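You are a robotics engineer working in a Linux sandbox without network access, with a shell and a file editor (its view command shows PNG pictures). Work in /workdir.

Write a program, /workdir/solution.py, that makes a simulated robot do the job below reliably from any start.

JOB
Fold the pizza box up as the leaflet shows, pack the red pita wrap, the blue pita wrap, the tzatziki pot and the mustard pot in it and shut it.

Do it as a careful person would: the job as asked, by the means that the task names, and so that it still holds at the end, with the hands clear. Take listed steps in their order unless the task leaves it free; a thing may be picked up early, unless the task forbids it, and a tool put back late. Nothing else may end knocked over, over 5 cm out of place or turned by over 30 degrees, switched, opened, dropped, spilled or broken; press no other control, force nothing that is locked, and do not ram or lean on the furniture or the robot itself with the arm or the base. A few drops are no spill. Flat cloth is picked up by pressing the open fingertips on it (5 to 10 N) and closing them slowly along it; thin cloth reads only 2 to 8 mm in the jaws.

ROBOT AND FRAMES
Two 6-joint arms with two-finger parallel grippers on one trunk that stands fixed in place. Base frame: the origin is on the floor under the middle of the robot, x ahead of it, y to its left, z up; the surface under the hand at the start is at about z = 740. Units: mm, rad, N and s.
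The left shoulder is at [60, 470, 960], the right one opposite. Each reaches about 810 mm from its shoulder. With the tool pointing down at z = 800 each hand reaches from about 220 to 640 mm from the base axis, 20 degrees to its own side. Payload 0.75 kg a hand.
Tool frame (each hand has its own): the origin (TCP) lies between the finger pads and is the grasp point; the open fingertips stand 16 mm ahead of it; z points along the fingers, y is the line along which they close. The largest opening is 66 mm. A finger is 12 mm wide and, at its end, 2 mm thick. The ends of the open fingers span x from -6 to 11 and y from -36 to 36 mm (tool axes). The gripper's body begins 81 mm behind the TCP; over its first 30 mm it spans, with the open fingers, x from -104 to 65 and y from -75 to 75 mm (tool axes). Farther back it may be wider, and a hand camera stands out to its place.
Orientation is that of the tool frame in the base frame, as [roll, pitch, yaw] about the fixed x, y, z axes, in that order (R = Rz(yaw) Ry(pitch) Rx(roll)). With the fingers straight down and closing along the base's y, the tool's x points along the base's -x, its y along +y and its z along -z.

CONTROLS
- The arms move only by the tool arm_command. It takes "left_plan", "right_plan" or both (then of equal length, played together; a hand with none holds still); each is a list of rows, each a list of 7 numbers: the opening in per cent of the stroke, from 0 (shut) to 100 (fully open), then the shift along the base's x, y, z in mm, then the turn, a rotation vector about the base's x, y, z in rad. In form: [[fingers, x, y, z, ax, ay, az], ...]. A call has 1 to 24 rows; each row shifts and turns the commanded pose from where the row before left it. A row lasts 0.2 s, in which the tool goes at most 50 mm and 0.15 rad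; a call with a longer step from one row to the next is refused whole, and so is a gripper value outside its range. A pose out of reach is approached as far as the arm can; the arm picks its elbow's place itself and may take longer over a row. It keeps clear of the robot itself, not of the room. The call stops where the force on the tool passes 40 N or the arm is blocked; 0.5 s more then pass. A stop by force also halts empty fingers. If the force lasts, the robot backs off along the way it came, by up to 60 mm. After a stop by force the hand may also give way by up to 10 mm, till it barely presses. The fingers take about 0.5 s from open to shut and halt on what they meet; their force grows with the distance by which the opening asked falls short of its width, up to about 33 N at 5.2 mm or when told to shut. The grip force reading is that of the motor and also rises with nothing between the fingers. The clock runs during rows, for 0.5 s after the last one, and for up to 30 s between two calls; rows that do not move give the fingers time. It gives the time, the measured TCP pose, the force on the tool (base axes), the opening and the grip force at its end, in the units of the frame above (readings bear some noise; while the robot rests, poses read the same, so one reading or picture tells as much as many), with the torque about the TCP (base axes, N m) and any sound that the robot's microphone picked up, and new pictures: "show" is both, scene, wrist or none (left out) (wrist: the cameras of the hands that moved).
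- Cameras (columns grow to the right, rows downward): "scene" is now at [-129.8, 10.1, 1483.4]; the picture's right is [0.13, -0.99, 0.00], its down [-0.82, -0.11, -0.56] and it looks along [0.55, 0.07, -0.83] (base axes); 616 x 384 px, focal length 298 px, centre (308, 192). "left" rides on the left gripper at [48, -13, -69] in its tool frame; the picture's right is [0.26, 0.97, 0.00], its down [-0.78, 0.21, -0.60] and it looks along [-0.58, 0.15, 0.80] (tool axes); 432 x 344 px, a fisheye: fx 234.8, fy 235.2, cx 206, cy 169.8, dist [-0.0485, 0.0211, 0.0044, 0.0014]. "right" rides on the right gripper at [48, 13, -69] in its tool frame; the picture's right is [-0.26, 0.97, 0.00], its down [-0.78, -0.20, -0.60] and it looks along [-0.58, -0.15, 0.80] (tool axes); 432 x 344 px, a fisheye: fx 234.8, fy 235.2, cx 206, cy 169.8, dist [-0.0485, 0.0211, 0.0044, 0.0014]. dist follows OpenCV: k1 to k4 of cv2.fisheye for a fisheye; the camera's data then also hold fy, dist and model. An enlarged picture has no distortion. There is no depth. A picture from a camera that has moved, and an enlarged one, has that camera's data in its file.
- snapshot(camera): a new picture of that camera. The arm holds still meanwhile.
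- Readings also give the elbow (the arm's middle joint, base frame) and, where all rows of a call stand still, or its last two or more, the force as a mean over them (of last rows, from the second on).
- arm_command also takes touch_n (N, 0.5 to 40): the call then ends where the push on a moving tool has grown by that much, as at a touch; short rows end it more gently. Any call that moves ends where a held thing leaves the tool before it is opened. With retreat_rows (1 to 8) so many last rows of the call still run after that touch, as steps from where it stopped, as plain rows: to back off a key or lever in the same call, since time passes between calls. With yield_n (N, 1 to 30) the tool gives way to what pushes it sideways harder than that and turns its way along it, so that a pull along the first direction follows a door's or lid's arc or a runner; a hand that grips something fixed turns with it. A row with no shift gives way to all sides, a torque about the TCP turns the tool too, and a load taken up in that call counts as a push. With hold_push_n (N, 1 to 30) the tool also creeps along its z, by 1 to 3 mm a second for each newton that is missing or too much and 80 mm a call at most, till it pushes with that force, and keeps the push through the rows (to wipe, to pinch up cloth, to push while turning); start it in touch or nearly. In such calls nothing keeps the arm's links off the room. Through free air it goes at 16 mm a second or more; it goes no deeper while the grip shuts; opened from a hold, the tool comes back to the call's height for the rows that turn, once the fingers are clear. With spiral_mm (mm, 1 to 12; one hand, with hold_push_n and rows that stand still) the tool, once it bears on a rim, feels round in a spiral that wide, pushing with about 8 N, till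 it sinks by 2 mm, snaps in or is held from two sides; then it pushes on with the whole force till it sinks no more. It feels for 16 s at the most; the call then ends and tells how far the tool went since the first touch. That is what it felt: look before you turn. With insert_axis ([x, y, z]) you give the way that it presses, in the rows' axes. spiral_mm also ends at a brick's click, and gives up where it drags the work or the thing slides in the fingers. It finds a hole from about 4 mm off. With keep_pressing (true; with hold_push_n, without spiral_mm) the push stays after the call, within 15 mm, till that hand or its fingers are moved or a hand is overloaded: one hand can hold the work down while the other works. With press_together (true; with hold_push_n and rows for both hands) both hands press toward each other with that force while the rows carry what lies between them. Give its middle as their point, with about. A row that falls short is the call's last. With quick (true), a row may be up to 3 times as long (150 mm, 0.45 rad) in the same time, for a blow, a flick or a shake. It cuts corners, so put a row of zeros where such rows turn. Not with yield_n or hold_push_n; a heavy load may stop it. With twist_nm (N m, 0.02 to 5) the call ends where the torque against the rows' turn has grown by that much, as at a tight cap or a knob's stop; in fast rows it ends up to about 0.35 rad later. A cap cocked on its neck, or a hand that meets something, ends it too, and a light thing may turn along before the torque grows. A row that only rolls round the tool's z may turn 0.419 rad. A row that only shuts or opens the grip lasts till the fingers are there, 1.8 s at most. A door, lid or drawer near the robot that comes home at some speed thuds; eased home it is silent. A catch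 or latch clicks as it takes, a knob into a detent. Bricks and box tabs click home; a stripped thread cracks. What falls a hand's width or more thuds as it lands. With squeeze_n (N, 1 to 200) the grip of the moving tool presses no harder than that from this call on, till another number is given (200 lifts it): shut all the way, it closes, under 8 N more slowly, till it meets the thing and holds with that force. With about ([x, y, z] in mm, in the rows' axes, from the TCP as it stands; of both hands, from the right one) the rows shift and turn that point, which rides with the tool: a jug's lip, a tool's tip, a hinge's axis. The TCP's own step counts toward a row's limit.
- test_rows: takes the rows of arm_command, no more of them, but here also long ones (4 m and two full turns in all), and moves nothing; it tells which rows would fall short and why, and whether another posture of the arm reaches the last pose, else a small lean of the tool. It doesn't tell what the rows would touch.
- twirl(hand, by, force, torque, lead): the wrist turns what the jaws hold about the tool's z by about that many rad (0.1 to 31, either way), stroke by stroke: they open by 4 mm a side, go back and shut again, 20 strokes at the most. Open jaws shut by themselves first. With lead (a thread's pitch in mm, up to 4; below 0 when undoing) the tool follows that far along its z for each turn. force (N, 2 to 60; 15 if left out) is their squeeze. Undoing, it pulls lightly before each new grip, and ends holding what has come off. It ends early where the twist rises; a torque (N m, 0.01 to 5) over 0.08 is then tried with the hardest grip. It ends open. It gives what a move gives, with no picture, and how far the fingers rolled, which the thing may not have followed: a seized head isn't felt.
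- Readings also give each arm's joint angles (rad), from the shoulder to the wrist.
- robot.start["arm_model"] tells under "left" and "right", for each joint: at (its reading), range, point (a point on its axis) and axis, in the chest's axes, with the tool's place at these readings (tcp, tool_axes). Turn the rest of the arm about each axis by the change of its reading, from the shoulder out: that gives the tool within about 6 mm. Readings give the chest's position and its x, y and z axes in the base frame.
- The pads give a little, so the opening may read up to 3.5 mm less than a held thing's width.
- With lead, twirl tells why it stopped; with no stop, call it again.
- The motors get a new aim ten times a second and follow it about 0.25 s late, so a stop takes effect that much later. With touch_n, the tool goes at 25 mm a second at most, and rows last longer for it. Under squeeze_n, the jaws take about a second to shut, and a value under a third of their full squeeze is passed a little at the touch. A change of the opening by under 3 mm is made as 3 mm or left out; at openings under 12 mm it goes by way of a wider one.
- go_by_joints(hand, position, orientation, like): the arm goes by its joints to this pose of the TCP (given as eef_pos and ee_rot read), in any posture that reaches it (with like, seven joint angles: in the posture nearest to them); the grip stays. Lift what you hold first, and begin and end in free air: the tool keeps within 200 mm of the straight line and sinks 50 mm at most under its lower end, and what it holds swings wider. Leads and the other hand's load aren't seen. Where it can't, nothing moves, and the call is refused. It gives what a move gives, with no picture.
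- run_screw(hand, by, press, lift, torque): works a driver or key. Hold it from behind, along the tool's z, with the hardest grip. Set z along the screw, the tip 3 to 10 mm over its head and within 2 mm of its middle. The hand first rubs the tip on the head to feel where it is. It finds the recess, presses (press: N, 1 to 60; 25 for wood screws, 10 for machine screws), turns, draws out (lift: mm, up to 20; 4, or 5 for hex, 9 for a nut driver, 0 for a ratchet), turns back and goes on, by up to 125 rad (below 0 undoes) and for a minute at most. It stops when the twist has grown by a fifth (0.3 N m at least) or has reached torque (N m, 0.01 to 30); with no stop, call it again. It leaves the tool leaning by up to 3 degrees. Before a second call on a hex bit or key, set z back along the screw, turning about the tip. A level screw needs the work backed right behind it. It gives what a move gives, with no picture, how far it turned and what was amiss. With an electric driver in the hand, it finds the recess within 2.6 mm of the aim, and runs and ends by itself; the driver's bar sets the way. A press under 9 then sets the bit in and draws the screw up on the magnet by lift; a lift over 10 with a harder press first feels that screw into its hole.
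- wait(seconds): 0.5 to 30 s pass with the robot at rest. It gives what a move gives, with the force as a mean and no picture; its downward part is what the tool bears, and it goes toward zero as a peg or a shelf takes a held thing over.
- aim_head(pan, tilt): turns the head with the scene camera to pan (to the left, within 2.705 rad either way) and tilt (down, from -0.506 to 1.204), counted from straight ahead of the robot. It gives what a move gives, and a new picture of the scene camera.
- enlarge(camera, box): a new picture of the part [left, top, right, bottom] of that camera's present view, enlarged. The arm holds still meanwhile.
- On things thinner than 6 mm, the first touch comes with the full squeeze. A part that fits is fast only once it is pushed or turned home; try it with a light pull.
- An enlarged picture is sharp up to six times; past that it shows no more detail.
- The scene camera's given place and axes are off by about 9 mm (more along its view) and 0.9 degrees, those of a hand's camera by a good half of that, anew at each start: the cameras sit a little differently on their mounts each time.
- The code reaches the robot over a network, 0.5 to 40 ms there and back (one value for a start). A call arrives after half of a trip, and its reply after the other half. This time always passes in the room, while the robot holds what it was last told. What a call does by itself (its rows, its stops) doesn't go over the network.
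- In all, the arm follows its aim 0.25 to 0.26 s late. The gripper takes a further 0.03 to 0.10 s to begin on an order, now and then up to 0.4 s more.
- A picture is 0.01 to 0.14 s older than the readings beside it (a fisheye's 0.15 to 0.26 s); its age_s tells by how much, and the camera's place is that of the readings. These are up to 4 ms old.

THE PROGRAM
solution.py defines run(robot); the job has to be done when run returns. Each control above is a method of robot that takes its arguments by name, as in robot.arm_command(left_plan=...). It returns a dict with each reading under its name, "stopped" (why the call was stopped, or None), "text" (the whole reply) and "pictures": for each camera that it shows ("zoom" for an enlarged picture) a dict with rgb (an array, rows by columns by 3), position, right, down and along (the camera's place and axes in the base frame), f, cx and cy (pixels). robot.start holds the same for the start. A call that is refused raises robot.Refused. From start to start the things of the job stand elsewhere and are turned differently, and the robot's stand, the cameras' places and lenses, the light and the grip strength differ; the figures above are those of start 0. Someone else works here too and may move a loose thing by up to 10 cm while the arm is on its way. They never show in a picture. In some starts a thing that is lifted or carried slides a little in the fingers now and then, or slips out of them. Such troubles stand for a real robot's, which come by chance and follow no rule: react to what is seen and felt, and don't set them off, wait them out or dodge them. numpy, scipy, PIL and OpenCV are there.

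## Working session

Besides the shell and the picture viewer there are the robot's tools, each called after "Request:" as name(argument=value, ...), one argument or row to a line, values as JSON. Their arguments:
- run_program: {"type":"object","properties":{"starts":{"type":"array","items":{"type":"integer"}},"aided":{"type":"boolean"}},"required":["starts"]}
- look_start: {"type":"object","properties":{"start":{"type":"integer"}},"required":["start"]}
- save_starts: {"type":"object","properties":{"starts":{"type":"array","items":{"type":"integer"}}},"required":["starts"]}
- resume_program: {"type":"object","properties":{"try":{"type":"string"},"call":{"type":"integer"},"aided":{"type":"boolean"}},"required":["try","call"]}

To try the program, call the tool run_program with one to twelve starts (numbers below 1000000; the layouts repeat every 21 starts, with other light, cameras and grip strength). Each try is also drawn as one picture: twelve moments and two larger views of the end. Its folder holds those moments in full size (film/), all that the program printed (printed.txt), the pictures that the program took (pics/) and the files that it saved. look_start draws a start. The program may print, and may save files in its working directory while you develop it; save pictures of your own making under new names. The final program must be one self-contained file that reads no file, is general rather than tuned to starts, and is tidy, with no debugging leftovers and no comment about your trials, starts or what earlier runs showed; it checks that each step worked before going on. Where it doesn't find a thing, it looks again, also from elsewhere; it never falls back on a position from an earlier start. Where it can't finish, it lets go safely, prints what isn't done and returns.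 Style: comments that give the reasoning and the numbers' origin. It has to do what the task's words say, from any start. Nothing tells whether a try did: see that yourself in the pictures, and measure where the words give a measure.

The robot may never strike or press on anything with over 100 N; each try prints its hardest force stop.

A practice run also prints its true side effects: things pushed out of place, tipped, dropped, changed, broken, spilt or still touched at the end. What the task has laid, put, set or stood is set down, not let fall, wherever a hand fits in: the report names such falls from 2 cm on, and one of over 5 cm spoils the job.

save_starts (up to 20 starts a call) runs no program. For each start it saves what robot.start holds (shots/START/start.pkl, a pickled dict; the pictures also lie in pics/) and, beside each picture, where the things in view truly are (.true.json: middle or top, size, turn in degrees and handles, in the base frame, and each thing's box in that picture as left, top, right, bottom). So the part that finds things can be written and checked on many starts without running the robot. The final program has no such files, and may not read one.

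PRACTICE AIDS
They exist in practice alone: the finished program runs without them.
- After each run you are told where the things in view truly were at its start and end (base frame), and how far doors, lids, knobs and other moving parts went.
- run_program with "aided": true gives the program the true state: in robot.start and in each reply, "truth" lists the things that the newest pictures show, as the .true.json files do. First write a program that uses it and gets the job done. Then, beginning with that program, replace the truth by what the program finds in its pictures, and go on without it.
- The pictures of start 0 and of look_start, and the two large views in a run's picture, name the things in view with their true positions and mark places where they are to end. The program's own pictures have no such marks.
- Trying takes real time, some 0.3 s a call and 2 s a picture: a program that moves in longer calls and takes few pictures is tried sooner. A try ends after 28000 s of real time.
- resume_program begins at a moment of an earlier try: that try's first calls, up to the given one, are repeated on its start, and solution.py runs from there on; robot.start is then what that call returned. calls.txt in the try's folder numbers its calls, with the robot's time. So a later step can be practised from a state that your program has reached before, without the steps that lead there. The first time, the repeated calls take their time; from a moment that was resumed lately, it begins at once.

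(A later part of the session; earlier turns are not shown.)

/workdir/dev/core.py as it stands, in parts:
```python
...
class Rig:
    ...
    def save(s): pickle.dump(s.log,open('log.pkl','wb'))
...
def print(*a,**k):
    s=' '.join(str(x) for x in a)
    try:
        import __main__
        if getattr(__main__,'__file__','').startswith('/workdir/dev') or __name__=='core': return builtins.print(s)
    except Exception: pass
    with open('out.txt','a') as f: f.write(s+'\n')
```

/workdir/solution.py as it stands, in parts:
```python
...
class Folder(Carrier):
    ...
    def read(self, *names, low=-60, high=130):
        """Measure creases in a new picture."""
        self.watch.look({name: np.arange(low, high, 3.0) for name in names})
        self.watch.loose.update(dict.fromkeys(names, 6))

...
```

Request:
run_program(
  starts=[135,136,137,138,139,140,141,142,143,144],
)

```text
start 135: the program ran to its end; ended at 1500 s after 842 calls; force stops 1, the hardest at 40 N; side effects: none; picture: runs/097_start135/film.png
truly, at the start (base frame, mm): pizza box middle [440.0, 49.0, 741.0], turned -178.0 degrees; red pita wrap middle [567.0, 480.0, 757.0], turned 115.0 degrees; pizza box inside top [440.0, 47.0, 743.0], turned -178.0 degrees; blue pita wrap middle [454.0, -490.0, 757.0], turned 80.0 degrees; tzatziki pot middle [402.0, 416.0, 756.0], turned -63.0 degrees; mustard pot middle [281.0, -305.0, 756.0], turned -124.0 degrees; pizza box right back ear middle [320.0, -87.0, 741.0], turned to 0.0 degrees (shut 90.0, open 0.0); pizza box inner wall middle [432.0, 235.0, 741.0], turned to 0.0 degrees (shut 90.0, open 0.0); pizza box wall top middle [434.0, 208.0, 741.0], turned to 0.0 degrees (shut 90.0, open 0.0); pizza box right lid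 wing middle [335.0, -216.0, 741.0], turned to 0.0 degrees (shut 90.0, open 0.0); pizza box front wall middle [435.0, 180.0, 741.0], turned to -0.0 degrees (shut 90.0, open 0.0); pizza box back wall middle [446.0, -82.0, 741.0], turned to -0.0 degrees (shut 90.0, open 0.0); pizza box lid middle [451.0, -208.0, 741.0], turned to 0.0 degrees (shut 90.0, open 0.0); pizza box left front ear middle [561.0, 187.0, 741.0], turned to -0.0 degrees (shut 90.0, open 0.0); pizza box right side middle [314.0, 44.0, 741.0], turned to 0.0 degrees (shut 90.0, open 0.0); pizza box right front ear middle [309.0, 176.0, 741.0], turned to -0.0 degrees (shut 90.0, open 0.0)
truly, at the end (base frame, mm): pizza box middle [408.0, 80.0, 741.0], turned 178.0 degrees; red pita wrap middle [463.0, 75.0, 760.0], turned -3.0 degrees; blue pita wrap middle [357.0, 81.0, 760.0], turned -3.0 degrees; tzatziki pot middle [413.0, 119.0, 759.0], turned -152.0 degrees; mustard pot middle [413.0, 31.0, 759.0], turned 117.0 degrees; light bulb middle [200.0, 670.0, 1060.0], turned 90.0 degrees; pizza box wall top middle [412.0, 184.0, 791.0], turned to 88.4 degrees (shut 90.0, open 0.0); pizza box front wall middle [412.0, 187.0, 766.0], turned to 89.4 degrees (shut 90.0, open 0.0); pizza box inner wall middle [412.0, 180.0, 767.0], turned to 90.8 degrees (shut 90.0, open 0.0); pizza box lid flap middle [412.0, 175.0, 764.0], turned to 85.6 degrees (shut 90.0, open 0.0); battery charger middle [370.0, 880.0, 839.0], turned -180.0 degrees
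truly, parts that move: pizza box right back ear turns from 90 (shut) to 0 (open) degrees: 0 at the start, -73 to 146.8 on the way, 89.5 at the end; pizza box inner wall turns from 90 (shut) to 0 (open) degrees: 0 at the start, -0.4 to 109.8 on the way, 90.8 at the end; pizza box wall top turns from 90 (shut) to 0 (open) degrees: 0 at the start, -0.4 to 97.4 on the way, 88.4 at the end; pizza box right lid wing turns from 90 (shut) to 0 (open) degrees: 0 at the start, 0 to 172 on the way, 102.1 at the end; pizza box front wall turns from 90 (shut) to 0 (open) degrees: -0 at the start, -0.2 to 90.6 on the way, 89.4 at the end; pizza box back wall turns from 90 (shut) to 0 (open) degrees: -0 at the start, -0.2 to 91.6 on the way, 87.6 at the end; pizza box lid turns from 90 (shut) to 0 (open) degrees: 0 at the start, -1.8 to 94.2 on the way, 94.2 at the end; pizza box left front ear turns from 90 (shut) to 0 (open) degrees: -0 at the start, -78.8 to 140.9 on the way, 89.6 at the end
lift the near side: stopped in row 7 (left hand): the force on the tool passed its limit at 40 N (the readings are from after the stop); the commanded pose is now the measured one
pack the tzatziki pot: the tzatziki pot is not under the hand

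start 136: the program ran to its end; ended at 1309 s after 747 calls; force stops 0; side effects: none; picture: runs/097_start136/film.png
truly, at the start (base frame, mm): pizza box middle [408.0, 85.0, 741.0], turned -170.0 degrees; red pita wrap middle [602.0, 453.0, 757.0], turned 82.0 degrees; pizza box inside top [408.0, 83.0, 743.0], turned -170.0 degrees; blue pita wrap middle [431.0, -432.0, 757.0], turned -120.0 degrees; tzatziki pot middle [712.0, 215.0, 756.0], turned 75.0 degrees; mustard pot middle [306.0, -360.0, 756.0], turned -164.0 degrees; pizza box lid middle [452.0, -169.0, 741.0], turned to 0.0 degrees (shut 90.0, open 0.0); pizza box right lid wing middle [338.0, -192.0, 741.0], turned to 0.0 degrees (shut 90.0, open 0.0); pizza box back wall middle [430.0, -44.0, 741.0], turned to -0.0 degrees (shut 90.0, open 0.0); pizza box right back ear middle [306.0, -66.0, 741.0], turned to 0.0 degrees (shut 90.0, open 0.0); pizza box lid flap middle [473.0, -288.0, 741.0], turned to 0.0 degrees (shut 90.0, open 0.0); pizza box left lid wing middle [567.0, -152.0, 741.0], turned to 0.0 degrees (shut 90.0, open 0.0); pizza box left back ear middle [554.0, -22.0, 741.0], turned to 0.0 degrees (shut 90.0, open 0.0); pizza box right front ear middle [261.0, 194.0, 741.0], turned to -0.0 degrees (shut 90.0, open 0.0); pizza box front wall middle [385.0, 214.0, 741.0], turned to -0.0 degrees (shut 90.0, open 0.0); pizza box right side middle [283.0, 63.0, 741.0], turned to 0.0 degrees (shut 90.0, open 0.0)
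truly, at the end (base frame, mm): pizza box middle [415.0, 87.0, 741.0], turned 177.0 degrees; red pita wrap middle [468.0, 86.0, 760.0], turned -3.0 degrees; pizza box inside top [415.0, 85.0, 743.0], turned 177.0 degrees; blue pita wrap middle [362.0, 87.0, 760.0], turned 178.0 degrees; tzatziki pot middle [418.0, 126.0, 759.0], turned 149.0 degrees; light bulb middle [200.0, 670.0, 1060.0], turned 90.0 degrees; pizza box wall top middle [421.0, 191.0, 791.0], turned to 88.5 degrees (shut 90.0, open 0.0); pizza box front wall middle [421.0, 194.0, 766.0], turned to 89.4 degrees (shut 90.0, open 0.0); pizza box inner wall middle [420.0, 187.0, 767.0], turned to 90.7 degrees (shut 90.0, open 0.0); pizza box lid flap middle [420.0, 182.0, 764.0], turned to 85.5 degrees (shut 90.0, open 0.0); battery charger middle [370.0, 880.0, 839.0], turned -180.0 degrees; pizza box right side middle [314.0, 92.0, 766.0], turned to 89.8 degrees (shut 90.0, open 0.0)
truly, parts that move: pizza box lid turns from 90 (shut) to 0 (open) degrees: 0 at the start, -1.8 to 94.3 on the way, 94.3 at the end; pizza box right lid wing turns from 90 (shut) to 0 (open) degrees: 0 at the start, 0 to 172 on the way, 102.3 at the end; pizza box back wall turns from 90 (shut) to 0 (open) degrees: -0 at the start, -0.6 to 91.4 on the way, 87.6 at the end; pizza box right back ear turns from 90 (shut) to 0 (open) degrees: 0 at the start, -71.3 to 147.9 on the way, 89.4 at the end; pizza box lid flap turns from 90 (shut) to 0 (open) degrees: 0 at the start, 0 to 124.2 on the way, 85.5 at the end; pizza box left lid wing turns from 90 (shut) to 0 (open) degrees: 0 at the start, 0 to 170 on the way, 100.7 at the end; pizza box left back ear turns from 90 (shut) to 0 (open) degrees: 0 at the start, -78.6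 to 150.8 on the way, 89.4 at the end; pizza box right front ear turns from 90 (shut) to 0 (open) degrees: -0 at the start, -71.3 to 127.9 on the way, 89.6 at the end

start 137: the program ran to its end; ended at 1356 s after 757 calls; force stops 0; side effects: none; picture: runs/097_start137/film.png
truly, at the start (base frame, mm): pizza box middle [415.0, 114.0, 741.0], turned 170.0 degrees; red pita wrap middle [405.0, 453.0, 757.0], turned 175.0 degrees; pizza box inside top [414.0, 113.0, 743.0], turned 170.0 degrees; blue pita wrap middle [396.0, -459.0, 757.0], turned 44.0 degrees; tzatziki pot middle [617.0, 306.0, 756.0], turned -23.0 degrees; mustard pot middle [651.0, -441.0, 756.0], turned 7.0 degrees; pizza box front wall middle [437.0, 244.0, 741.0], turned to -0.0 degrees (shut 90.0, open 0.0); pizza box right side middle [290.0, 136.0, 741.0], turned to 0.0 degrees (shut 90.0, open 0.0); pizza box wall top middle [442.0, 271.0, 741.0], turned to 0.0 degrees (shut 90.0, open 0.0); pizza box right front ear middle [313.0, 266.0, 741.0], turned to -0.0 degrees (shut 90.0, open 0.0); pizza box inner wall middle [446.0, 298.0, 741.0], turned to 0.0 degrees (shut 90.0, open 0.0); pizza box left side middle [539.0, 93.0, 741.0], turned to 0.0 degrees (shut 90.0, open 0.0); pizza box lid middle [371.0, -139.0, 741.0], turned to 0.0 degrees (shut 90.0, open 0.0); pizza box back wall middle [393.0, -15.0, 741.0], turned to -0.0 degrees (shut 90.0, open 0.0); pizza box left front ear middle [561.0, 224.0, 741.0], turned to -0.0 degrees (shut 90.0, open 0.0); pizza box right lid wing middle [256.0, -123.0, 741.0], turned to 0.0 degrees (shut 90.0, open 0.0)
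truly, at the end (base frame, mm): pizza box middle [420.0, 80.0, 741.0], turned 179.0 degrees; red pita wrap middle [476.0, 78.0, 760.0], turned 179.0 degrees; blue pita wrap middle [371.0, 80.0, 760.0], turned -1.0 degrees; tzatziki pot middle [422.0, 115.0, 759.0], turned -81.0 degrees; mustard pot middle [427.0, 29.0, 759.0], turned -70.0 degrees; light bulb middle [200.0, 670.0, 1060.0], turned 90.0 degrees; pizza box wall top middle [422.0, 183.0, 791.0], turned to 87.4 degrees (shut 90.0, open 0.0); pizza box front wall middle [422.0, 187.0, 766.0], turned to 89.4 degrees (shut 90.0, open 0.0); pizza box inner wall middle [422.0, 179.0, 767.0], turned to 91.8 degrees (shut 90.0, open 0.0); pizza box lid flap middle [422.0, 175.0, 764.0], turned to 85.5 degrees (shut 90.0, open 0.0); battery charger middle [370.0, 880.0, 839.0], turned -180.0 degrees
truly, parts that move: pizza box front wall turns from 90 (shut) to 0 (open) degrees: -0 at the start, -0.2 to 90.6 on the way, 89.4 at the end; pizza box right side turns from 90 (shut) to 0 (open) degrees: 0 at the start, 0 to 159.1 on the way, 89.8 at the end; pizza box wall top turns from 90 (shut) to 0 (open) degrees: 0 at the start, 0 to 97.5 on the way, 87.4 at the end; pizza box right front ear turns from 90 (shut) to 0 (open) degrees: -0 at the start, -72.8 to 130.7 on the way, 89.6 at the end; pizza box inner wall turns from 90 (shut) to 0 (open) degrees: 0 at the start, -0.1 to 109.8 on the way, 91.8 at the end; pizza box left side turns from 90 (shut) to 0 (open) degrees: 0 at the start, 0 to 161.1 on the way, 89.9 at the end; pizza box lid turns from 90 (shut) to 0 (open) degrees: 0 at the start, -1.9 to 94.3 on the way, 94.3 at the end; pizza box back wall turns from 90 (shut) to 0 (open) degrees: -0 at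 the start, -0.5 to 91.4 on the way, 87.6 at the end

start 138: the program ran to its end; ended at 1248 s after 670 calls; force stops 0; side effects: none; picture: runs/097_start138/film.png
truly, at the start (base frame, mm): pizza box middle [438.0, 43.0, 741.0], turned -177.0 degrees; red pita wrap middle [658.0, 427.0, 757.0], turned 61.0 degrees; pizza box inside top [438.0, 42.0, 743.0], turned -177.0 degrees; blue pita wrap middle [367.0, -406.0, 757.0], turned -104.0 degrees; tzatziki pot middle [384.0, 376.0, 756.0], turned 171.0 degrees; mustard pot middle [596.0, -437.0, 756.0], turned 27.0 degrees; pizza box right front ear middle [304.0, 168.0, 741.0], turned to -0.0 degrees (shut 90.0, open 0.0); pizza box right side middle [312.0, 36.0, 741.0], turned to 0.0 degrees (shut 90.0, open 0.0); pizza box right lid wing middle [337.0, -224.0, 741.0], turned to 0.0 degrees (shut 90.0, open 0.0); pizza box lid middle [453.0, -214.0, 741.0], turned to 0.0 degrees (shut 90.0, open 0.0); pizza box front wall middle [430.0, 174.0, 741.0], turned to -0.0 degrees (shut 90.0, open 0.0); pizza box wall top middle [429.0, 202.0, 741.0], turned to 0.0 degrees (shut 90.0, open 0.0); pizza box right back ear middle [320.0, -95.0, 741.0], turned to 0.0 degrees (shut 90.0, open 0.0); pizza box inner wall middle [427.0, 230.0, 741.0], turned to 0.0 degrees (shut 90.0, open 0.0); pizza box back wall middle [446.0, -88.0, 741.0], turned to -0.0 degrees (shut 90.0, open 0.0); pizza box lid flap middle [460.0, -335.0, 741.0], turned to 0.0 degrees (shut 90.0, open 0.0)
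truly, at the end (base frame, mm): pizza box middle [414.0, 103.0, 741.0], turned 180.0 degrees; red pita wrap middle [471.0, 102.0, 760.0], turned -2.0 degrees; blue pita wrap middle [361.0, 96.0, 760.0], turned 178.0 degrees; tzatziki pot middle [417.0, 142.0, 759.0], turned 89.0 degrees; light bulb middle [200.0, 720.0, 1060.0], turned 90.0 degrees; pizza box wall top middle [415.0, 206.0, 791.0], turned to 88.8 degrees (shut 90.0, open 0.0); pizza box front wall middle [415.0, 209.0, 766.0], turned to 89.4 degrees (shut 90.0, open 0.0); pizza box inner wall middle [415.0, 202.0, 767.0], turned to 90.4 degrees (shut 90.0, open 0.0); pizza box lid flap middle [415.0, 198.0, 764.0], turned to 85.5 degrees (shut 90.0, open 0.0); pizza box right side middle [312.0, 103.0, 766.0], turned to 89.6 degrees (shut 90.0, open 0.0); pizza box right lid wing middle [321.0, 99.0, 768.0], turned to 102.1 degrees (shut 90.0, open 0.0); pizza box lid middle [414.0, 95.0, 787.0], turned to 94.3 degrees (shut 90.0, open 0.0)
truly, parts that move: pizza box right front ear turns from 90 (shut) to 0 (open) degrees: -0 at the start, -74.8 to 132 on the way, 89.6 at the end; pizza box right side turns from 90 (shut) to 0 (open) degrees: 0 at the start, 0 to 159.7 on the way, 89.6 at the end; pizza box right lid wing turns from 90 (shut) to 0 (open) degrees: 0 at the start, 0 to 172 on the way, 102.1 at the end; pizza box lid turns from 90 (shut) to 0 (open) degrees: 0 at the start, -2.1 to 94.3 on the way, 94.3 at the end; pizza box front wall turns from 90 (shut) to 0 (open) degrees: -0 at the start, -1.9 to 90.6 on the way, 89.4 at the end; pizza box wall top turns from 90 (shut) to 0 (open) degrees: 0 at the start, 0 to 98.2 on the way, 88.8 at the end; pizza box right back ear turns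 from 90 (shut) to 0 (open) degrees: 0 at the start, -74.8 to 143.3 on the way, 89.4 at the end; pizza box inner wall turns from 90 (shut) to 0 (open) degrees: 0 at the start, -0.1 to 109.6 on the way, 90.4 at the end

start 139: the program ran to its end; ended at 1361 s after 769 calls; force stops 0; side effects: none; picture: runs/097_start139/film.png
truly, at the start (base frame, mm): pizza box middle [449.0, 230.0, 741.0], turned 162.0 degrees; red pita wrap middle [610.0, 482.0, 757.0], turned 23.0 degrees; pizza box inside top [449.0, 228.0, 743.0], turned 162.0 degrees; blue pita wrap middle [562.0, -295.0, 757.0], turned -140.0 degrees; tzatziki pot middle [309.0, 533.0, 756.0], turned 174.0 degrees; mustard pot middle [367.0, -238.0, 756.0], turned 73.0 degrees; pizza box right front ear middle [369.0, 395.0, 741.0], turned to -0.0 degrees (shut 90.0, open 0.0); pizza box front wall middle [489.0, 355.0, 741.0], turned to -0.0 degrees (shut 90.0, open 0.0); pizza box right side middle [329.0, 268.0, 741.0], turned to 0.0 degrees (shut 90.0, open 0.0); pizza box wall top middle [498.0, 382.0, 741.0], turned to 0.0 degrees (shut 90.0, open 0.0); pizza box inner wall middle [506.0, 408.0, 741.0], turned to 0.0 degrees (shut 90.0, open 0.0); pizza box right lid wing middle [259.0, 17.0, 741.0], turned to 0.0 degrees (shut 90.0, open 0.0); pizza box lid middle [371.0, -15.0, 741.0], turned to 0.0 degrees (shut 90.0, open 0.0); pizza box lid flap middle [334.0, -131.0, 741.0], turned to 0.0 degrees (shut 90.0, open 0.0); pizza box left front ear middle [609.0, 318.0, 741.0], turned to -0.0 degrees (shut 90.0, open 0.0); pizza box right back ear middle [289.0, 144.0, 741.0], turned to 0.0 degrees (shut 90.0, open 0.0)
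truly, at the end (base frame, mm): pizza box middle [414.0, 99.0, 741.0], turned 179.0 degrees; pizza box inside top [414.0, 97.0, 743.0], turned 179.0 degrees; tzatziki pot middle [420.0, 134.0, 759.0], turned 51.0 degrees; pizza box wall top middle [416.0, 202.0, 791.0], turned to 88.1 degrees (shut 90.0, open 0.0); pizza box front wall middle [416.0, 206.0, 766.0], turned to 89.4 degrees (shut 90.0, open 0.0); pizza box inner wall middle [416.0, 198.0, 767.0], turned to 91.0 degrees (shut 90.0, open 0.0); pizza box lid flap middle [416.0, 194.0, 764.0], turned to 85.5 degrees (shut 90.0, open 0.0); pizza box right side middle [312.0, 101.0, 766.0], turned to 89.7 degrees (shut 90.0, open 0.0); pizza box right lid wing middle [320.0, 96.0, 768.0], turned to 100.7 degrees (shut 90.0, open 0.0); pizza box lid middle [414.0, 92.0, 787.0], turned to 94.3 degrees (shut 90.0, open 0.0)
truly, parts that move: pizza box right front ear turns from 90 (shut) to 0 (open) degrees: -0 at the start, -71.8 to 129 on the way, 89.6 at the end; pizza box front wall turns from 90 (shut) to 0 (open) degrees: -0 at the start, -0.2 to 90.7 on the way, 89.4 at the end; pizza box right side turns from 90 (shut) to 0 (open) degrees: 0 at the start, 0 to 158.8 on the way, 89.7 at the end; pizza box wall top turns from 90 (shut) to 0 (open) degrees: 0 at the start, -0.5 to 96.4 on the way, 88.1 at the end; pizza box inner wall turns from 90 (shut) to 0 (open) degrees: 0 at the start, -0.4 to 109.7 on the way, 91 at the end; pizza box right lid wing turns from 90 (shut) to 0 (open) degrees: 0 at the start, 0 to 170.3 on the way, 100.7 at the end; pizza box lid turns from 90 (shut) to 0 (open) degrees: 0 at the start, -1.4 to 94.3 on the way, 94.3 at the end; pizza box lid flap turns from 90 (shut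) to 0 (open) degrees: 0 at the start, 0 to 122.3 on the way, 85.5 at the end

start 140: the program ran to its end; ended at 1587 s after 910 calls; force stops 0; side effects: none; picture: runs/097_start140/film.png
truly, at the start (base frame, mm): pizza box middle [428.0, 116.0, 741.0], turned 158.0 degrees; red pita wrap middle [392.0, 493.0, 757.0], turned -121.0 degrees; pizza box inside top [428.0, 114.0, 743.0], turned 158.0 degrees; blue pita wrap middle [531.0, -413.0, 757.0], turned -7.0 degrees; tzatziki pot middle [326.0, 352.0, 756.0], turned 31.0 degrees; mustard pot middle [417.0, -347.0, 756.0], turned 177.0 degrees; pizza box right front ear middle [360.0, 285.0, 741.0], turned to -0.0 degrees (shut 90.0, open 0.0); pizza box right side middle [311.0, 162.0, 741.0], turned to 0.0 degrees (shut 90.0, open 0.0); pizza box front wall middle [476.0, 238.0, 741.0], turned to -0.0 degrees (shut 90.0, open 0.0); pizza box wall top middle [487.0, 264.0, 741.0], turned to -0.0 degrees (shut 90.0, open 0.0); pizza box inner wall middle [497.0, 289.0, 741.0], turned to 0.0 degrees (shut 90.0, open 0.0); pizza box right lid wing middle [224.0, -84.0, 741.0], turned to 0.0 degrees (shut 90.0, open 0.0); pizza box right back ear middle [263.0, 41.0, 741.0], turned to 0.0 degrees (shut 90.0, open 0.0); pizza box lid middle [333.0, -123.0, 741.0], turned to 0.0 degrees (shut 90.0, open 0.0); pizza box back wall middle [380.0, -6.0, 741.0], turned to -0.0 degrees (shut 90.0, open 0.0); pizza box left front ear middle [594.0, 193.0, 741.0], turned to -0.0 degrees (shut 90.0, open 0.0)
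truly, at the end (base frame, mm): pizza box middle [411.0, 78.0, 741.0], turned 177.0 degrees; red pita wrap middle [462.0, 72.0, 760.0], turned -2.0 degrees; pizza box inside top [410.0, 77.0, 743.0], turned 177.0 degrees; blue pita wrap middle [359.0, 76.0, 760.0], turned -3.0 degrees; tzatziki pot middle [415.0, 118.0, 759.0], turned -50.0 degrees; light bulb middle [200.0, 670.0, 1060.0], turned 90.0 degrees; light bulb middle [120.0, 670.0, 1060.0], turned 90.0 degrees; pizza box wall top middle [416.0, 182.0, 791.0], turned to 87.7 degrees (shut 90.0, open 0.0); pizza box front wall middle [416.0, 185.0, 766.0], turned to 89.4 degrees (shut 90.0, open 0.0); pizza box inner wall middle [416.0, 178.0, 767.0], turned to 91.4 degrees (shut 90.0, open 0.0); pizza box lid flap middle [415.0, 173.0, 764.0], turned to 85.5 degrees (shut 90.0, open 0.0); battery charger middle [370.0, 880.0, 839.0], turned -180.0 degrees
truly, parts that move: pizza box right front ear turns from 90 (shut) to 0 (open) degrees: -0 at the start, -72.6 to 129.6 on the way, 89.6 at the end; pizza box right side turns from 90 (shut) to 0 (open) degrees: 0 at the start, 0 to 159 on the way, 89.6 at the end; pizza box front wall turns from 90 (shut) to 0 (open) degrees: -0 at the start, -0.2 to 90.6 on the way, 89.4 at the end; pizza box wall top turns from 90 (shut) to 0 (open) degrees: -0 at the start, -0.8 to 97.5 on the way, 87.7 at the end; pizza box inner wall turns from 90 (shut) to 0 (open) degrees: 0 at the start, 0 to 109.5 on the way, 91.4 at the end; pizza box right lid wing turns from 90 (shut) to 0 (open) degrees: 0 at the start, 0 to 172 on the way, 101.9 at the end; pizza box right back ear turns from 90 (shut) to 0 (open) degrees: 0 at the start, -72.5 to 144.9 on the way, 89.4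 at the end; pizza box lid turns from 90 (shut) to 0 (open) degrees: 0 at the start, -1.8 to 94.3 on the way, 94.3 at the end

start 141: the program ran to its end; ended at 1459 s after 805 calls; force stops 1, the hardest at 40 N; side effects: none; picture: runs/097_start141/film.png
truly, at the start (base frame, mm): pizza box middle [387.0, 89.0, 741.0], turned -173.0 degrees; red pita wrap middle [630.0, 296.0, 757.0], turned -109.0 degrees; pizza box inside top [387.0, 88.0, 743.0], turned -173.0 degrees; blue pita wrap middle [485.0, -447.0, 757.0], turned -135.0 degrees; tzatziki pot middle [394.0, 420.0, 756.0], turned -174.0 degrees; mustard pot middle [276.0, -344.0, 756.0], turned 5.0 degrees; pizza box front wall middle [371.0, 220.0, 741.0], turned to -0.0 degrees (shut 90.0, open 0.0); pizza box wall top middle [367.0, 247.0, 741.0], turned to 0.0 degrees (shut 90.0, open 0.0); pizza box inner wall middle [364.0, 274.0, 741.0], turned to 0.0 degrees (shut 90.0, open 0.0); pizza box left front ear middle [496.0, 236.0, 741.0], turned to -0.0 degrees (shut 90.0, open 0.0); pizza box right front ear middle [246.0, 205.0, 741.0], turned to -0.0 degrees (shut 90.0, open 0.0); pizza box right lid wing middle [303.0, -184.0, 741.0], turned to 0.0 degrees (shut 90.0, open 0.0); pizza box left side middle [512.0, 104.0, 741.0], turned to 0.0 degrees (shut 90.0, open 0.0); pizza box right back ear middle [277.0, -56.0, 741.0], turned to 0.0 degrees (shut 90.0, open 0.0); pizza box lid middle [418.0, -166.0, 741.0], turned to 0.0 degrees (shut 90.0, open 0.0); pizza box right side middle [261.0, 74.0, 741.0], turned to 0.0 degrees (shut 90.0, open 0.0)
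truly, at the end (base frame, mm): pizza box middle [410.0, 91.0, 741.0], turned -179.0 degrees; red pita wrap middle [462.0, 94.0, 760.0], turned -176.0 degrees; blue pita wrap middle [360.0, 88.0, 760.0], turned -179.0 degrees; tzatziki pot middle [408.0, 133.0, 759.0], turned -73.0 degrees; mustard pot middle [419.0, 40.0, 759.0], turned -143.0 degrees; pizza box wall top middle [409.0, 195.0, 791.0], turned to 88.0 degrees (shut 90.0, open 0.0); pizza box front wall middle [409.0, 198.0, 766.0], turned to 89.4 degrees (shut 90.0, open 0.0); pizza box inner wall middle [409.0, 191.0, 767.0], turned to 91.2 degrees (shut 90.0, open 0.0); pizza box lid flap middle [410.0, 186.0, 764.0], turned to 85.5 degrees (shut 90.0, open 0.0); leaflet middle [694.0, -286.0, 873.0], turned -93.0 degrees; battery charger middle [320.0, 880.0, 839.0], turned -180.0 degrees; pizza box right side middle [309.0, 90.0, 766.0], turned to 89.6 degrees (shut 90.0, open 0.0); pizza box lid middle [410.0, 84.0, 787.0], turned to 94.3 degrees (shut 90.0, open 0.0)
truly, parts that move: pizza box front wall turns from 90 (shut) to 0 (open) degrees: -0 at the start, -0.2 to 90.6 on the way, 89.4 at the end; pizza box wall top turns from 90 (shut) to 0 (open) degrees: 0 at the start, -0.1 to 97.3 on the way, 88 at the end; pizza box inner wall turns from 90 (shut) to 0 (open) degrees: 0 at the start, -0.1 to 109.8 on the way, 91.2 at the end; pizza box left front ear turns from 90 (shut) to 0 (open) degrees: -0 at the start, -78.8 to 136.4 on the way, 89.6 at the end; pizza box right front ear turns from 90 (shut) to 0 (open) degrees: -0 at the start, -74.4 to 129.9 on the way, 89.6 at the end; pizza box right lid wing turns from 90 (shut) to 0 (open) degrees: 0 at the start, 0 to 170.4 on the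 way, 100.9 at the end; pizza box left side turns from 90 (shut) to 0 (open) degrees: 0 at the start, 0 to 161.1 on the way, 89.6 at the end; pizza box right back ear turns from 90 (shut) to 0 (open) degrees: 0 at the start, -74.3 to 149.2 on the way, 89.4 at the end
roll the front wall over and lock it: stopped in row 2 (left hand): the force on the tool passed its limit at 40 N (the readings are from after the stop); the commanded pose is now the measured one

start 142: the program ran to its end; ended at 1563 s after 879 calls; force stops 0; side effects: none; picture: runs/097_start142/film.png
truly, at the start (base frame, mm): pizza box middle [381.0, 103.0, 741.0], turned -164.0 degrees; red pita wrap middle [288.0, 561.0, 757.0], turned -142.0 degrees; pizza box inside top [381.0, 101.0, 743.0], turned -164.0 degrees; blue pita wrap middle [472.0, -403.0, 757.0], turned 158.0 degrees; tzatziki pot middle [270.0, 373.0, 756.0], turned -76.0 degrees; mustard pot middle [293.0, -365.0, 756.0], turned -3.0 degrees; pizza box left front ear middle [465.0, 265.0, 741.0], turned to -0.0 degrees (shut 90.0, open 0.0); pizza box inner wall middle [329.0, 282.0, 741.0], turned to 0.0 degrees (shut 90.0, open 0.0); pizza box wall top middle [337.0, 256.0, 741.0], turned to 0.0 degrees (shut 90.0, open 0.0); pizza box front wall middle [344.0, 229.0, 741.0], turned to -0.0 degrees (shut 90.0, open 0.0); pizza box right back ear middle [296.0, -58.0, 741.0], turned to 0.0 degrees (shut 90.0, open 0.0); pizza box left side middle [502.0, 138.0, 741.0], turned to 0.0 degrees (shut 90.0, open 0.0); pizza box right lid wing middle [342.0, -180.0, 741.0], turned to 0.0 degrees (shut 90.0, open 0.0); pizza box right front ear middle [223.0, 195.0, 741.0], turned to -0.0 degrees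 (shut 90.0, open 0.0); pizza box right side middle [260.0, 68.0, 741.0], turned to 0.0 degrees (shut 90.0, open 0.0); pizza box back wall middle [418.0, -23.0, 741.0], turned to -0.0 degrees (shut 90.0, open 0.0)
truly, at the end (base frame, mm): pizza box middle [411.0, 90.0, 741.0], turned 180.0 degrees; red pita wrap middle [467.0, 101.0, 760.0], turned 0.0 degrees; blue pita wrap middle [361.0, 89.0, 760.0], turned -180.0 degrees; tzatziki pot middle [414.0, 129.0, 759.0], turned 59.0 degrees; mustard pot middle [418.0, 40.0, 759.0], turned -121.0 degrees; pizza box wall top middle [411.0, 194.0, 791.0], turned to 88.2 degrees (shut 90.0, open 0.0); pizza box front wall middle [411.0, 197.0, 766.0], turned to 89.4 degrees (shut 90.0, open 0.0); pizza box inner wall middle [411.0, 190.0, 767.0], turned to 91.0 degrees (shut 90.0, open 0.0); pizza box lid flap middle [411.0, 185.0, 764.0], turned to 85.5 degrees (shut 90.0, open 0.0); pizza box right side middle [309.0, 90.0, 766.0], turned to 89.6 degrees (shut 90.0, open 0.0); pizza box lid middle [411.0, 83.0, 787.0], turned to 94.3 degrees (shut 90.0, open 0.0); pizza box right lid wing middle [318.0, 86.0, 768.0], turned to 102.0 degrees (shut 90.0, open 0.0)
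truly, parts that move: pizza box left front ear turns from 90 (shut) to 0 (open) degrees: -0 at the start, -78.7 to 135.4 on the way, 89.6 at the end; pizza box inner wall turns from 90 (shut) to 0 (open) degrees: 0 at the start, 0 to 109.4 on the way, 91 at the end; pizza box wall top turns from 90 (shut) to 0 (open) degrees: 0 at the start, -0.3 to 97.3 on the way, 88.2 at the end; pizza box front wall turns from 90 (shut) to 0 (open) degrees: -0 at the start, -0.2 to 90.7 on the way, 89.4 at the end; pizza box right back ear turns from 90 (shut) to 0 (open) degrees: 0 at the start, -71.7 to 147.2 on the way, 89.4 at the end; pizza box left side turns from 90 (shut) to 0 (open) degrees: 0 at the start, 0 to 160.9 on the way, 89.7 at the end; pizza box right lid wing turns from 90 (shut) to 0 (open) degrees: 0 at the start, 0 to 172 on the way, 102 at the end; pizza box right front ear turns from 90 (shut) to 0 (open) degrees: -0 at the start, -71.7 to 132 on the way, 89.6 at the end
make room: the blue pita wrap has slipped in the fingers

start 143: the program ran to its end; ended at 1324 s after 740 calls; force stops 0; side effects: none; picture: runs/097_start143/film.png
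truly, at the start (base frame, mm): pizza box middle [408.0, 104.0, 741.0], turned 170.0 degrees; red pita wrap middle [550.0, 432.0, 757.0], turned -138.0 degrees; pizza box inside top [407.0, 103.0, 743.0], turned 170.0 degrees; blue pita wrap middle [521.0, -430.0, 757.0], turned -67.0 degrees; tzatziki pot middle [309.0, 378.0, 756.0], turned 58.0 degrees; mustard pot middle [335.0, -362.0, 756.0], turned -9.0 degrees; pizza box lid middle [364.0, -149.0, 741.0], turned to 0.0 degrees (shut 90.0, open 0.0); pizza box right lid wing middle [249.0, -133.0, 741.0], turned to 0.0 degrees (shut 90.0, open 0.0); pizza box front wall middle [430.0, 234.0, 741.0], turned to -0.0 degrees (shut 90.0, open 0.0); pizza box back wall middle [386.0, -25.0, 741.0], turned to -0.0 degrees (shut 90.0, open 0.0); pizza box right front ear middle [306.0, 256.0, 741.0], turned to -0.0 degrees (shut 90.0, open 0.0); pizza box wall top middle [434.0, 261.0, 741.0], turned to -0.0 degrees (shut 90.0, open 0.0); pizza box right side middle [283.0, 125.0, 741.0], turned to 0.0 degrees (shut 90.0, open 0.0); pizza box right back ear middle [262.0, -4.0, 741.0], turned to 0.0 degrees (shut 90.0, open 0.0); pizza box inner wall middle [439.0, 288.0, 741.0], turned to 0.0 degrees (shut 90.0, open 0.0); pizza box lid flap middle [344.0, -269.0, 741.0], turned to 0.0 degrees (shut 90.0, open 0.0)
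truly, at the end (base frame, mm): pizza box middle [410.0, 95.0, 741.0], turned 178.0 degrees; tzatziki pot middle [413.0, 136.0, 759.0], turned -58.0 degrees; pizza box wall top middle [414.0, 198.0, 791.0], turned to 88.3 degrees (shut 90.0, open 0.0); pizza box front wall middle [414.0, 201.0, 766.0], turned to 89.4 degrees (shut 90.0, open 0.0); pizza box inner wall middle [414.0, 194.0, 767.0], turned to 90.9 degrees (shut 90.0, open 0.0); pizza box lid flap middle [414.0, 190.0, 764.0], turned to 85.5 degrees (shut 90.0, open 0.0); pizza box right side middle [309.0, 98.0, 766.0], turned to 89.8 degrees (shut 90.0, open 0.0); battery charger middle [370.0, 880.0, 839.0], turned -180.0 degrees; pizza box right lid wing middle [317.0, 94.0, 768.0], turned to 101.3 degrees (shut 90.0, open 0.0); pizza box lid middle [410.0, 88.0, 787.0], turned to 94.3 degrees (shut 90.0, open 0.0)
truly, parts that move: pizza box lid turns from 90 (shut) to 0 (open) degrees: 0 at the start, -2 to 94.3 on the way, 94.3 at the end; pizza box right lid wing turns from 90 (shut) to 0 (open) degrees: 0 at the start, 0 to 171 on the way, 101.3 at the end; pizza box front wall turns from 90 (shut) to 0 (open) degrees: -0 at the start, -0.2 to 90.6 on the way, 89.4 at the end; pizza box back wall turns from 90 (shut) to 0 (open) degrees: -0 at the start, -0.4 to 90.7 on the way, 87.6 at the end; pizza box right front ear turns from 90 (shut) to 0 (open) degrees: -0 at the start, -72 to 129.4 on the way, 89.6 at the end; pizza box wall top turns from 90 (shut) to 0 (open) degrees: -0 at the start, -0.1 to 97.4 on the way, 88.3 at the end; pizza box right side turns from 90 (shut) to 0 (open) degrees: 0 at the start, 0 to 158.8 on the way, 89.8 at the end; pizza box right back ear turns from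 90 (shut) to 0 (open) degrees: 0 at the start, -72 to 148.3 on the way, 89.4 at the end

start 144: the program ran to its end; ended at 1581 s after 864 calls; force stops 0; side effects: none; picture: runs/097_start144/film.png
truly, at the start (base frame, mm): pizza box middle [398.0, 43.0, 741.0], turned 161.0 degrees; red pita wrap middle [612.0, 402.0, 757.0], turned 76.0 degrees; pizza box inside top [397.0, 42.0, 743.0], turned 161.0 degrees; blue pita wrap middle [503.0, -300.0, 757.0], turned 105.0 degrees; tzatziki pot middle [462.0, 443.0, 756.0], turned -73.0 degrees; mustard pot middle [439.0, -424.0, 756.0], turned -36.0 degrees; pizza box wall top middle [450.0, 193.0, 741.0], turned to 0.0 degrees (shut 90.0, open 0.0); pizza box inner wall middle [459.0, 219.0, 741.0], turned to 0.0 degrees (shut 90.0, open 0.0); pizza box front wall middle [441.0, 167.0, 741.0], turned to -0.0 degrees (shut 90.0, open 0.0); pizza box back wall middle [354.0, -81.0, 741.0], turned to -0.0 degrees (shut 90.0, open 0.0); pizza box right front ear middle [323.0, 210.0, 741.0], turned to -0.0 degrees (shut 90.0, open 0.0); pizza box lid middle [312.0, -199.0, 741.0], turned to 0.0 degrees (shut 90.0, open 0.0); pizza box right back ear middle [235.0, -38.0, 741.0], turned to 0.0 degrees (shut 90.0, open 0.0); pizza box right lid wing middle [201.0, -164.0, 741.0], turned to 0.0 degrees (shut 90.0, open 0.0); pizza box left back ear middle [473.0, -122.0, 741.0], turned to 0.0 degrees (shut 90.0, open 0.0); pizza box left front ear middle [560.0, 126.0, 741.0], turned to -0.0 degrees (shut 90.0, open 0.0)
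truly, at the end (base frame, mm): pizza box middle [405.0, 74.0, 741.0], turned 177.0 degrees; red pita wrap middle [459.0, 69.0, 760.0], turned -3.0 degrees; pizza box inside top [405.0, 72.0, 743.0], turned 177.0 degrees; blue pita wrap middle [352.0, 71.0, 760.0], turned -2.0 degrees; tzatziki pot middle [411.0, 111.0, 759.0], turned -35.0 degrees; light bulb middle [150.0, 720.0, 1060.0], turned 90.0 degrees; pizza box wall top middle [409.0, 178.0, 791.0], turned to 87.9 degrees (shut 90.0, open 0.0); light bulb middle [70.0, 720.0, 1060.0], turned 90.0 degrees; pizza box front wall middle [410.0, 181.0, 766.0], turned to 89.4 degrees (shut 90.0, open 0.0); pizza box inner wall middle [409.0, 174.0, 767.0], turned to 91.2 degrees (shut 90.0, open 0.0); pizza box lid flap middle [409.0, 169.0, 764.0], turned to 85.5 degrees (shut 90.0, open 0.0)
truly, parts that move: pizza box wall top turns from 90 (shut) to 0 (open) degrees: 0 at the start, -0.7 to 97.2 on the way, 87.9 at the end; pizza box inner wall turns from 90 (shut) to 0 (open) degrees: 0 at the start, -0.1 to 109.7 on the way, 91.2 at the end; pizza box front wall turns from 90 (shut) to 0 (open) degrees: -0 at the start, -0.2 to 90.6 on the way, 89.4 at the end; pizza box back wall turns from 90 (shut) to 0 (open) degrees: -0 at the start, -0.1 to 91.3 on the way, 87.6 at the end; pizza box right front ear turns from 90 (shut) to 0 (open) degrees: -0 at the start, -77.5 to 130 on the way, 89.6 at the end; pizza box lid turns from 90 (shut) to 0 (open) degrees: 0 at the start, -1.9 to 94.3 on the way, 94.3 at the end; pizza box right back ear turns from 90 (shut) to 0 (open) degrees: 0 at the start, -77.5 to 145.3 on the way, 89.4 at the end; pizza box right lid wing turns from 90 (shut) to 0 (open) degrees: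 0 at the start, 0 to 172 on the way, 101.9 at the end
lift the near wing: the near wing stands at only -1 degrees
```

```bash
cd /workdir; cat > dev/packed.py <<'EOF'
"""packed.py run start... : for each try, the close look at the last thing packed and the last picture"""
import sys, glob, re
from PIL import Image, ImageDraw
r = int(sys.argv[1]); starts = sys.argv[2:]; W, H = 400, 250
out = Image.new('RGB', (W * 4, H * ((len(starts) + 1) // 2)))
for i, s in enumerate(starts):
    d = f'runs/{r:03d}_start{s}/pics/'
    num = lambda f: int(re.search(r'pics/(\d+)_', f)[1])
    pics = sorted(glob.glob(d + '*.png'), key=num)
    last_hand = max(num(f) for f in pics if re.search('_(left|right).png', f))
    zooms = [f for f in pics if 'zoom' in f and num(f) > last_hand]
    for k, f in enumerate((zooms[3], zooms[-1])):
        im = Image.open(f).convert('RGB'); im.thumbnail((W, H)); ImageDraw.Draw(im).text((4, 4), f'{s}: {num(f)}', fill='yellow')
        out.paste(im, (W * (2 * (i % 2) + k), H * (i // 2)))
out.save('v/a.png')
EOF
python dev/packed.py 97 135 136 137 138 139 140 141 142 143 144
```

```text
(no output)
```

View /workdir/v/a.png

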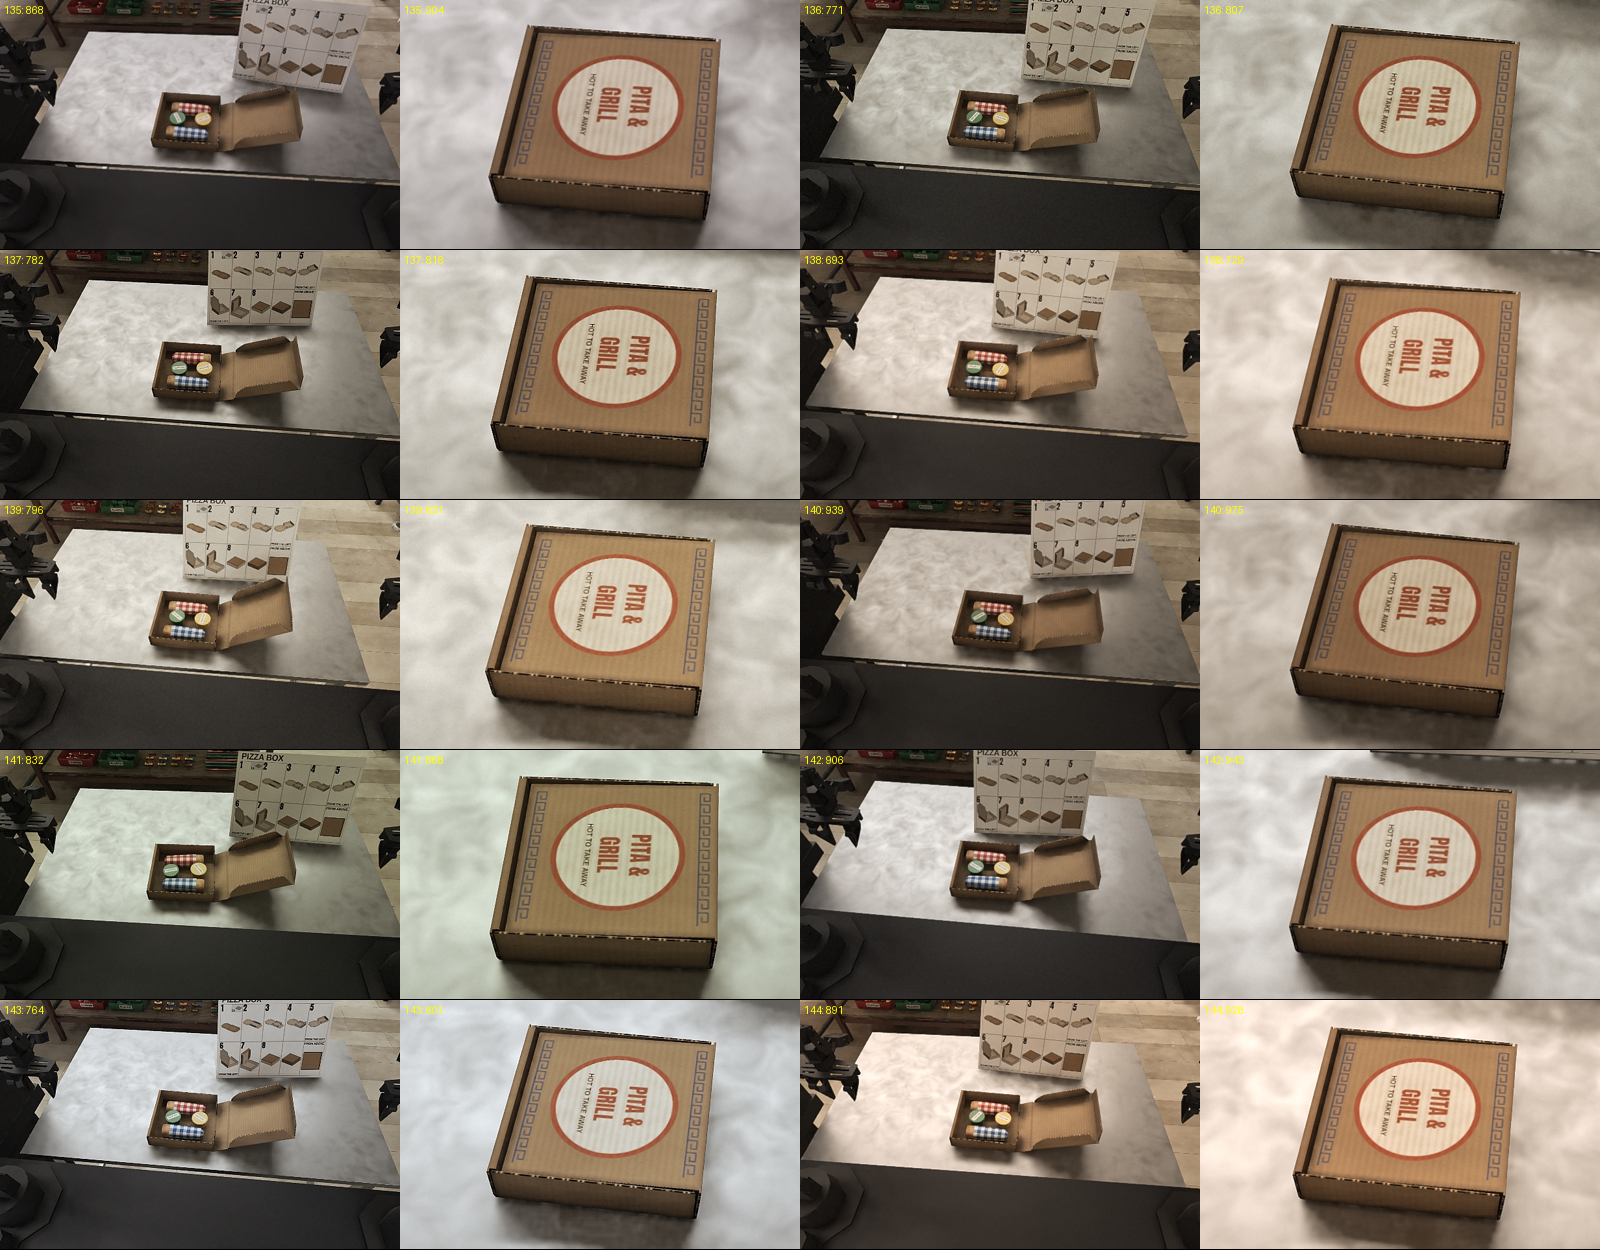

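View /workdir/runs/097_start139/film.png

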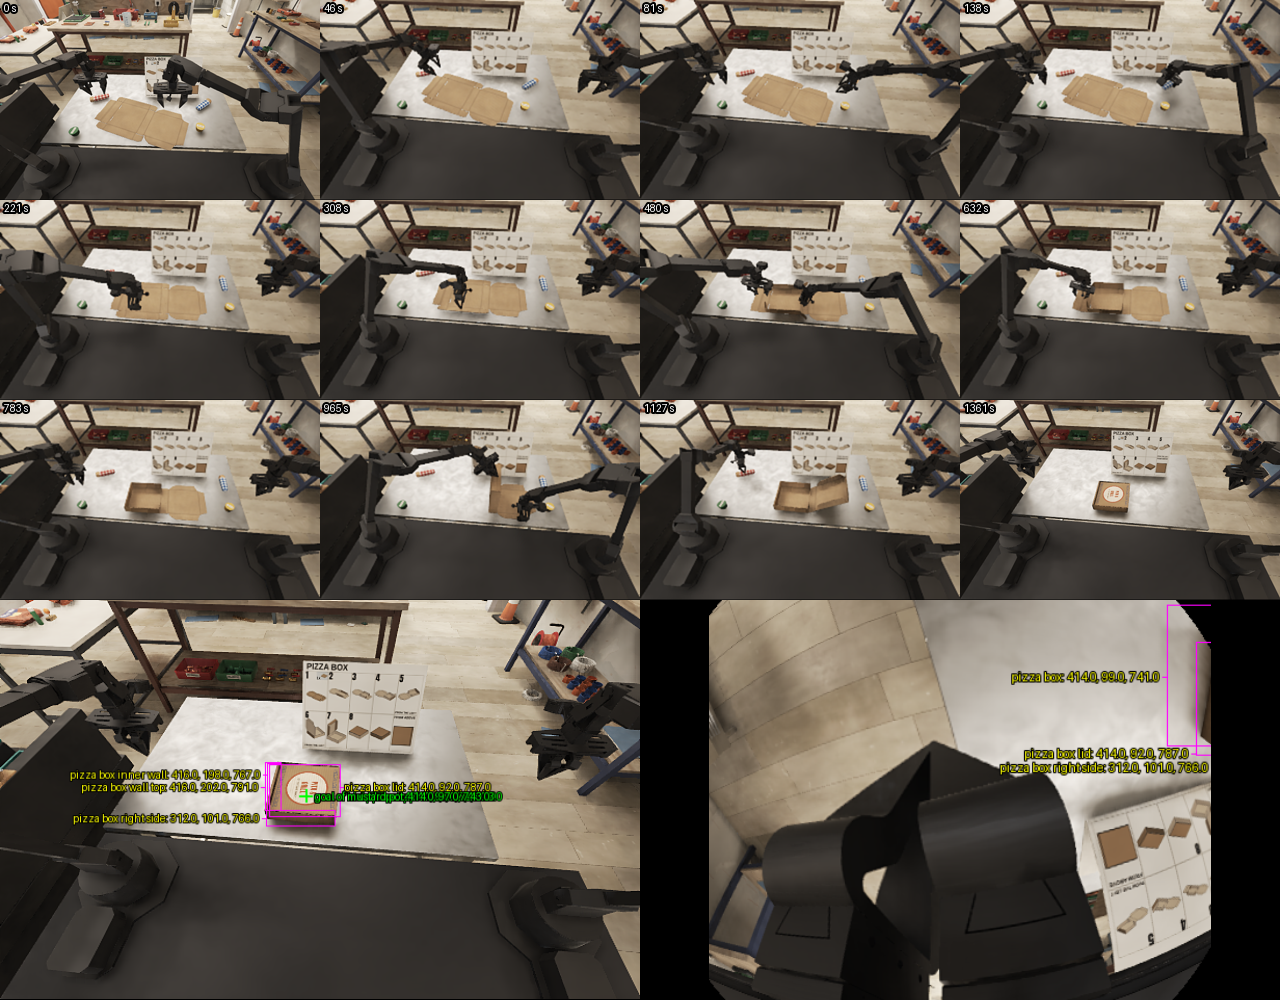

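```bash
cd /workdir; cmp solution.py runs/097_start144/solution.py && echo same; sed -n 1,32p solution.py; grep -n -i "open(\|pickle\|truth\|debug\|trial\|earlier\|TODO\|start [0-9]\|practice\|sleep" solution.py | cut -c1-150; grep -n "print(" solution.py; cat runs/097_start*/printed.txt | cut -c1-130; python - <<'EOF'
import ast, re
src = open('/workdir/solution.py').read(); t = ast.parse(src)
names = [n.name for n in ast.walk(t) if isinstance(n, (ast.FunctionDef, ast.ClassDef))]
names += [x.id for n in t.body if isinstance(n, ast.Assign) for tg in n.targets for x in ast.walk(tg) if isinstance(x, ast.Name)]
print('unused:', [n for n in set(names) if len(re.findall(r'\b' + n + r'\b', src)) < 2])
EOF
```

```text
same
"""Fold a pizza box as its leaflet shows, pack two wraps and two pots in it and shut it.

Units are mm, N and s. Angles of creases and of the tool are in degrees, joint angles and
rotation vectors in rad.

The box frame has its origin on the table under the middle of the box's floor. Y points to
the front wall and X to the far side; the box is worked on with X along the robot's x.
"""
import re
from collections import namedtuple
from contextlib import suppress
from itertools import chain, product

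import cv2
import numpy as np
from scipy.ndimage import map_coordinates
from scipy.optimize import least_squares, minimize
from scipy.spatial.transform import Rotation


# ------------------------------------------------------------------------------ geometry

def vec(*values):
    return np.array(values[0] if len(values) == 1 else values, float)


rad, deg, norm = np.radians, np.degrees, np.linalg.norm
EX, EY, UP = np.eye(3)
TABLE = 740.0


def unit(v):
373:        trial = at(x)
374:        frames = panel_frames(trial)
375:        return [misfit(picture, matches, trial, frames) for picture, (matches, _) in zip(pictures, matched)]
397:        trial = {**state, name: angle}
398:        total = (evidence * silhouette(picture, trial)).sum()
400:            R, t = panel_frames(trial, [name])[name]
426:        trial = {**state, 'yaw': yaw}
427:        shadows = [eye + (p - eye) * ((TABLE - eye[2]) / (p[:, 2:] - eye[2])) for _, p, _ in faces(trial, eye).values()]
1818:        """Roll the front wall over, from wherever an earlier attempt has left it, and press it down,
2061:    todo = steps(job)
2062:    while todo and job.insist(*todo[0]):
2063:        todo.pop(0)
2064:    if todo:
2066:        print('Not done:', ', '.join(step[0] for step in todo))
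1122:                print(f'{what}: {setback}')
2066:        print('Not done:', ', '.join(step[0] for step in todo))
lift the near side: stopped in row 7 (left hand): the force on the tool passed its limit at 40 N (the readings are from after the 
pack the tzatziki pot: the tzatziki pot is not under the hand
roll the front wall over and lock it: stopped in row 2 (left hand): the force on the tool passed its limit at 40 N (the readings a
make room: the blue pita wrap has slipped in the fingers
lift the near wing: the near wing stands at only -1 degrees
unused: ['run']
```

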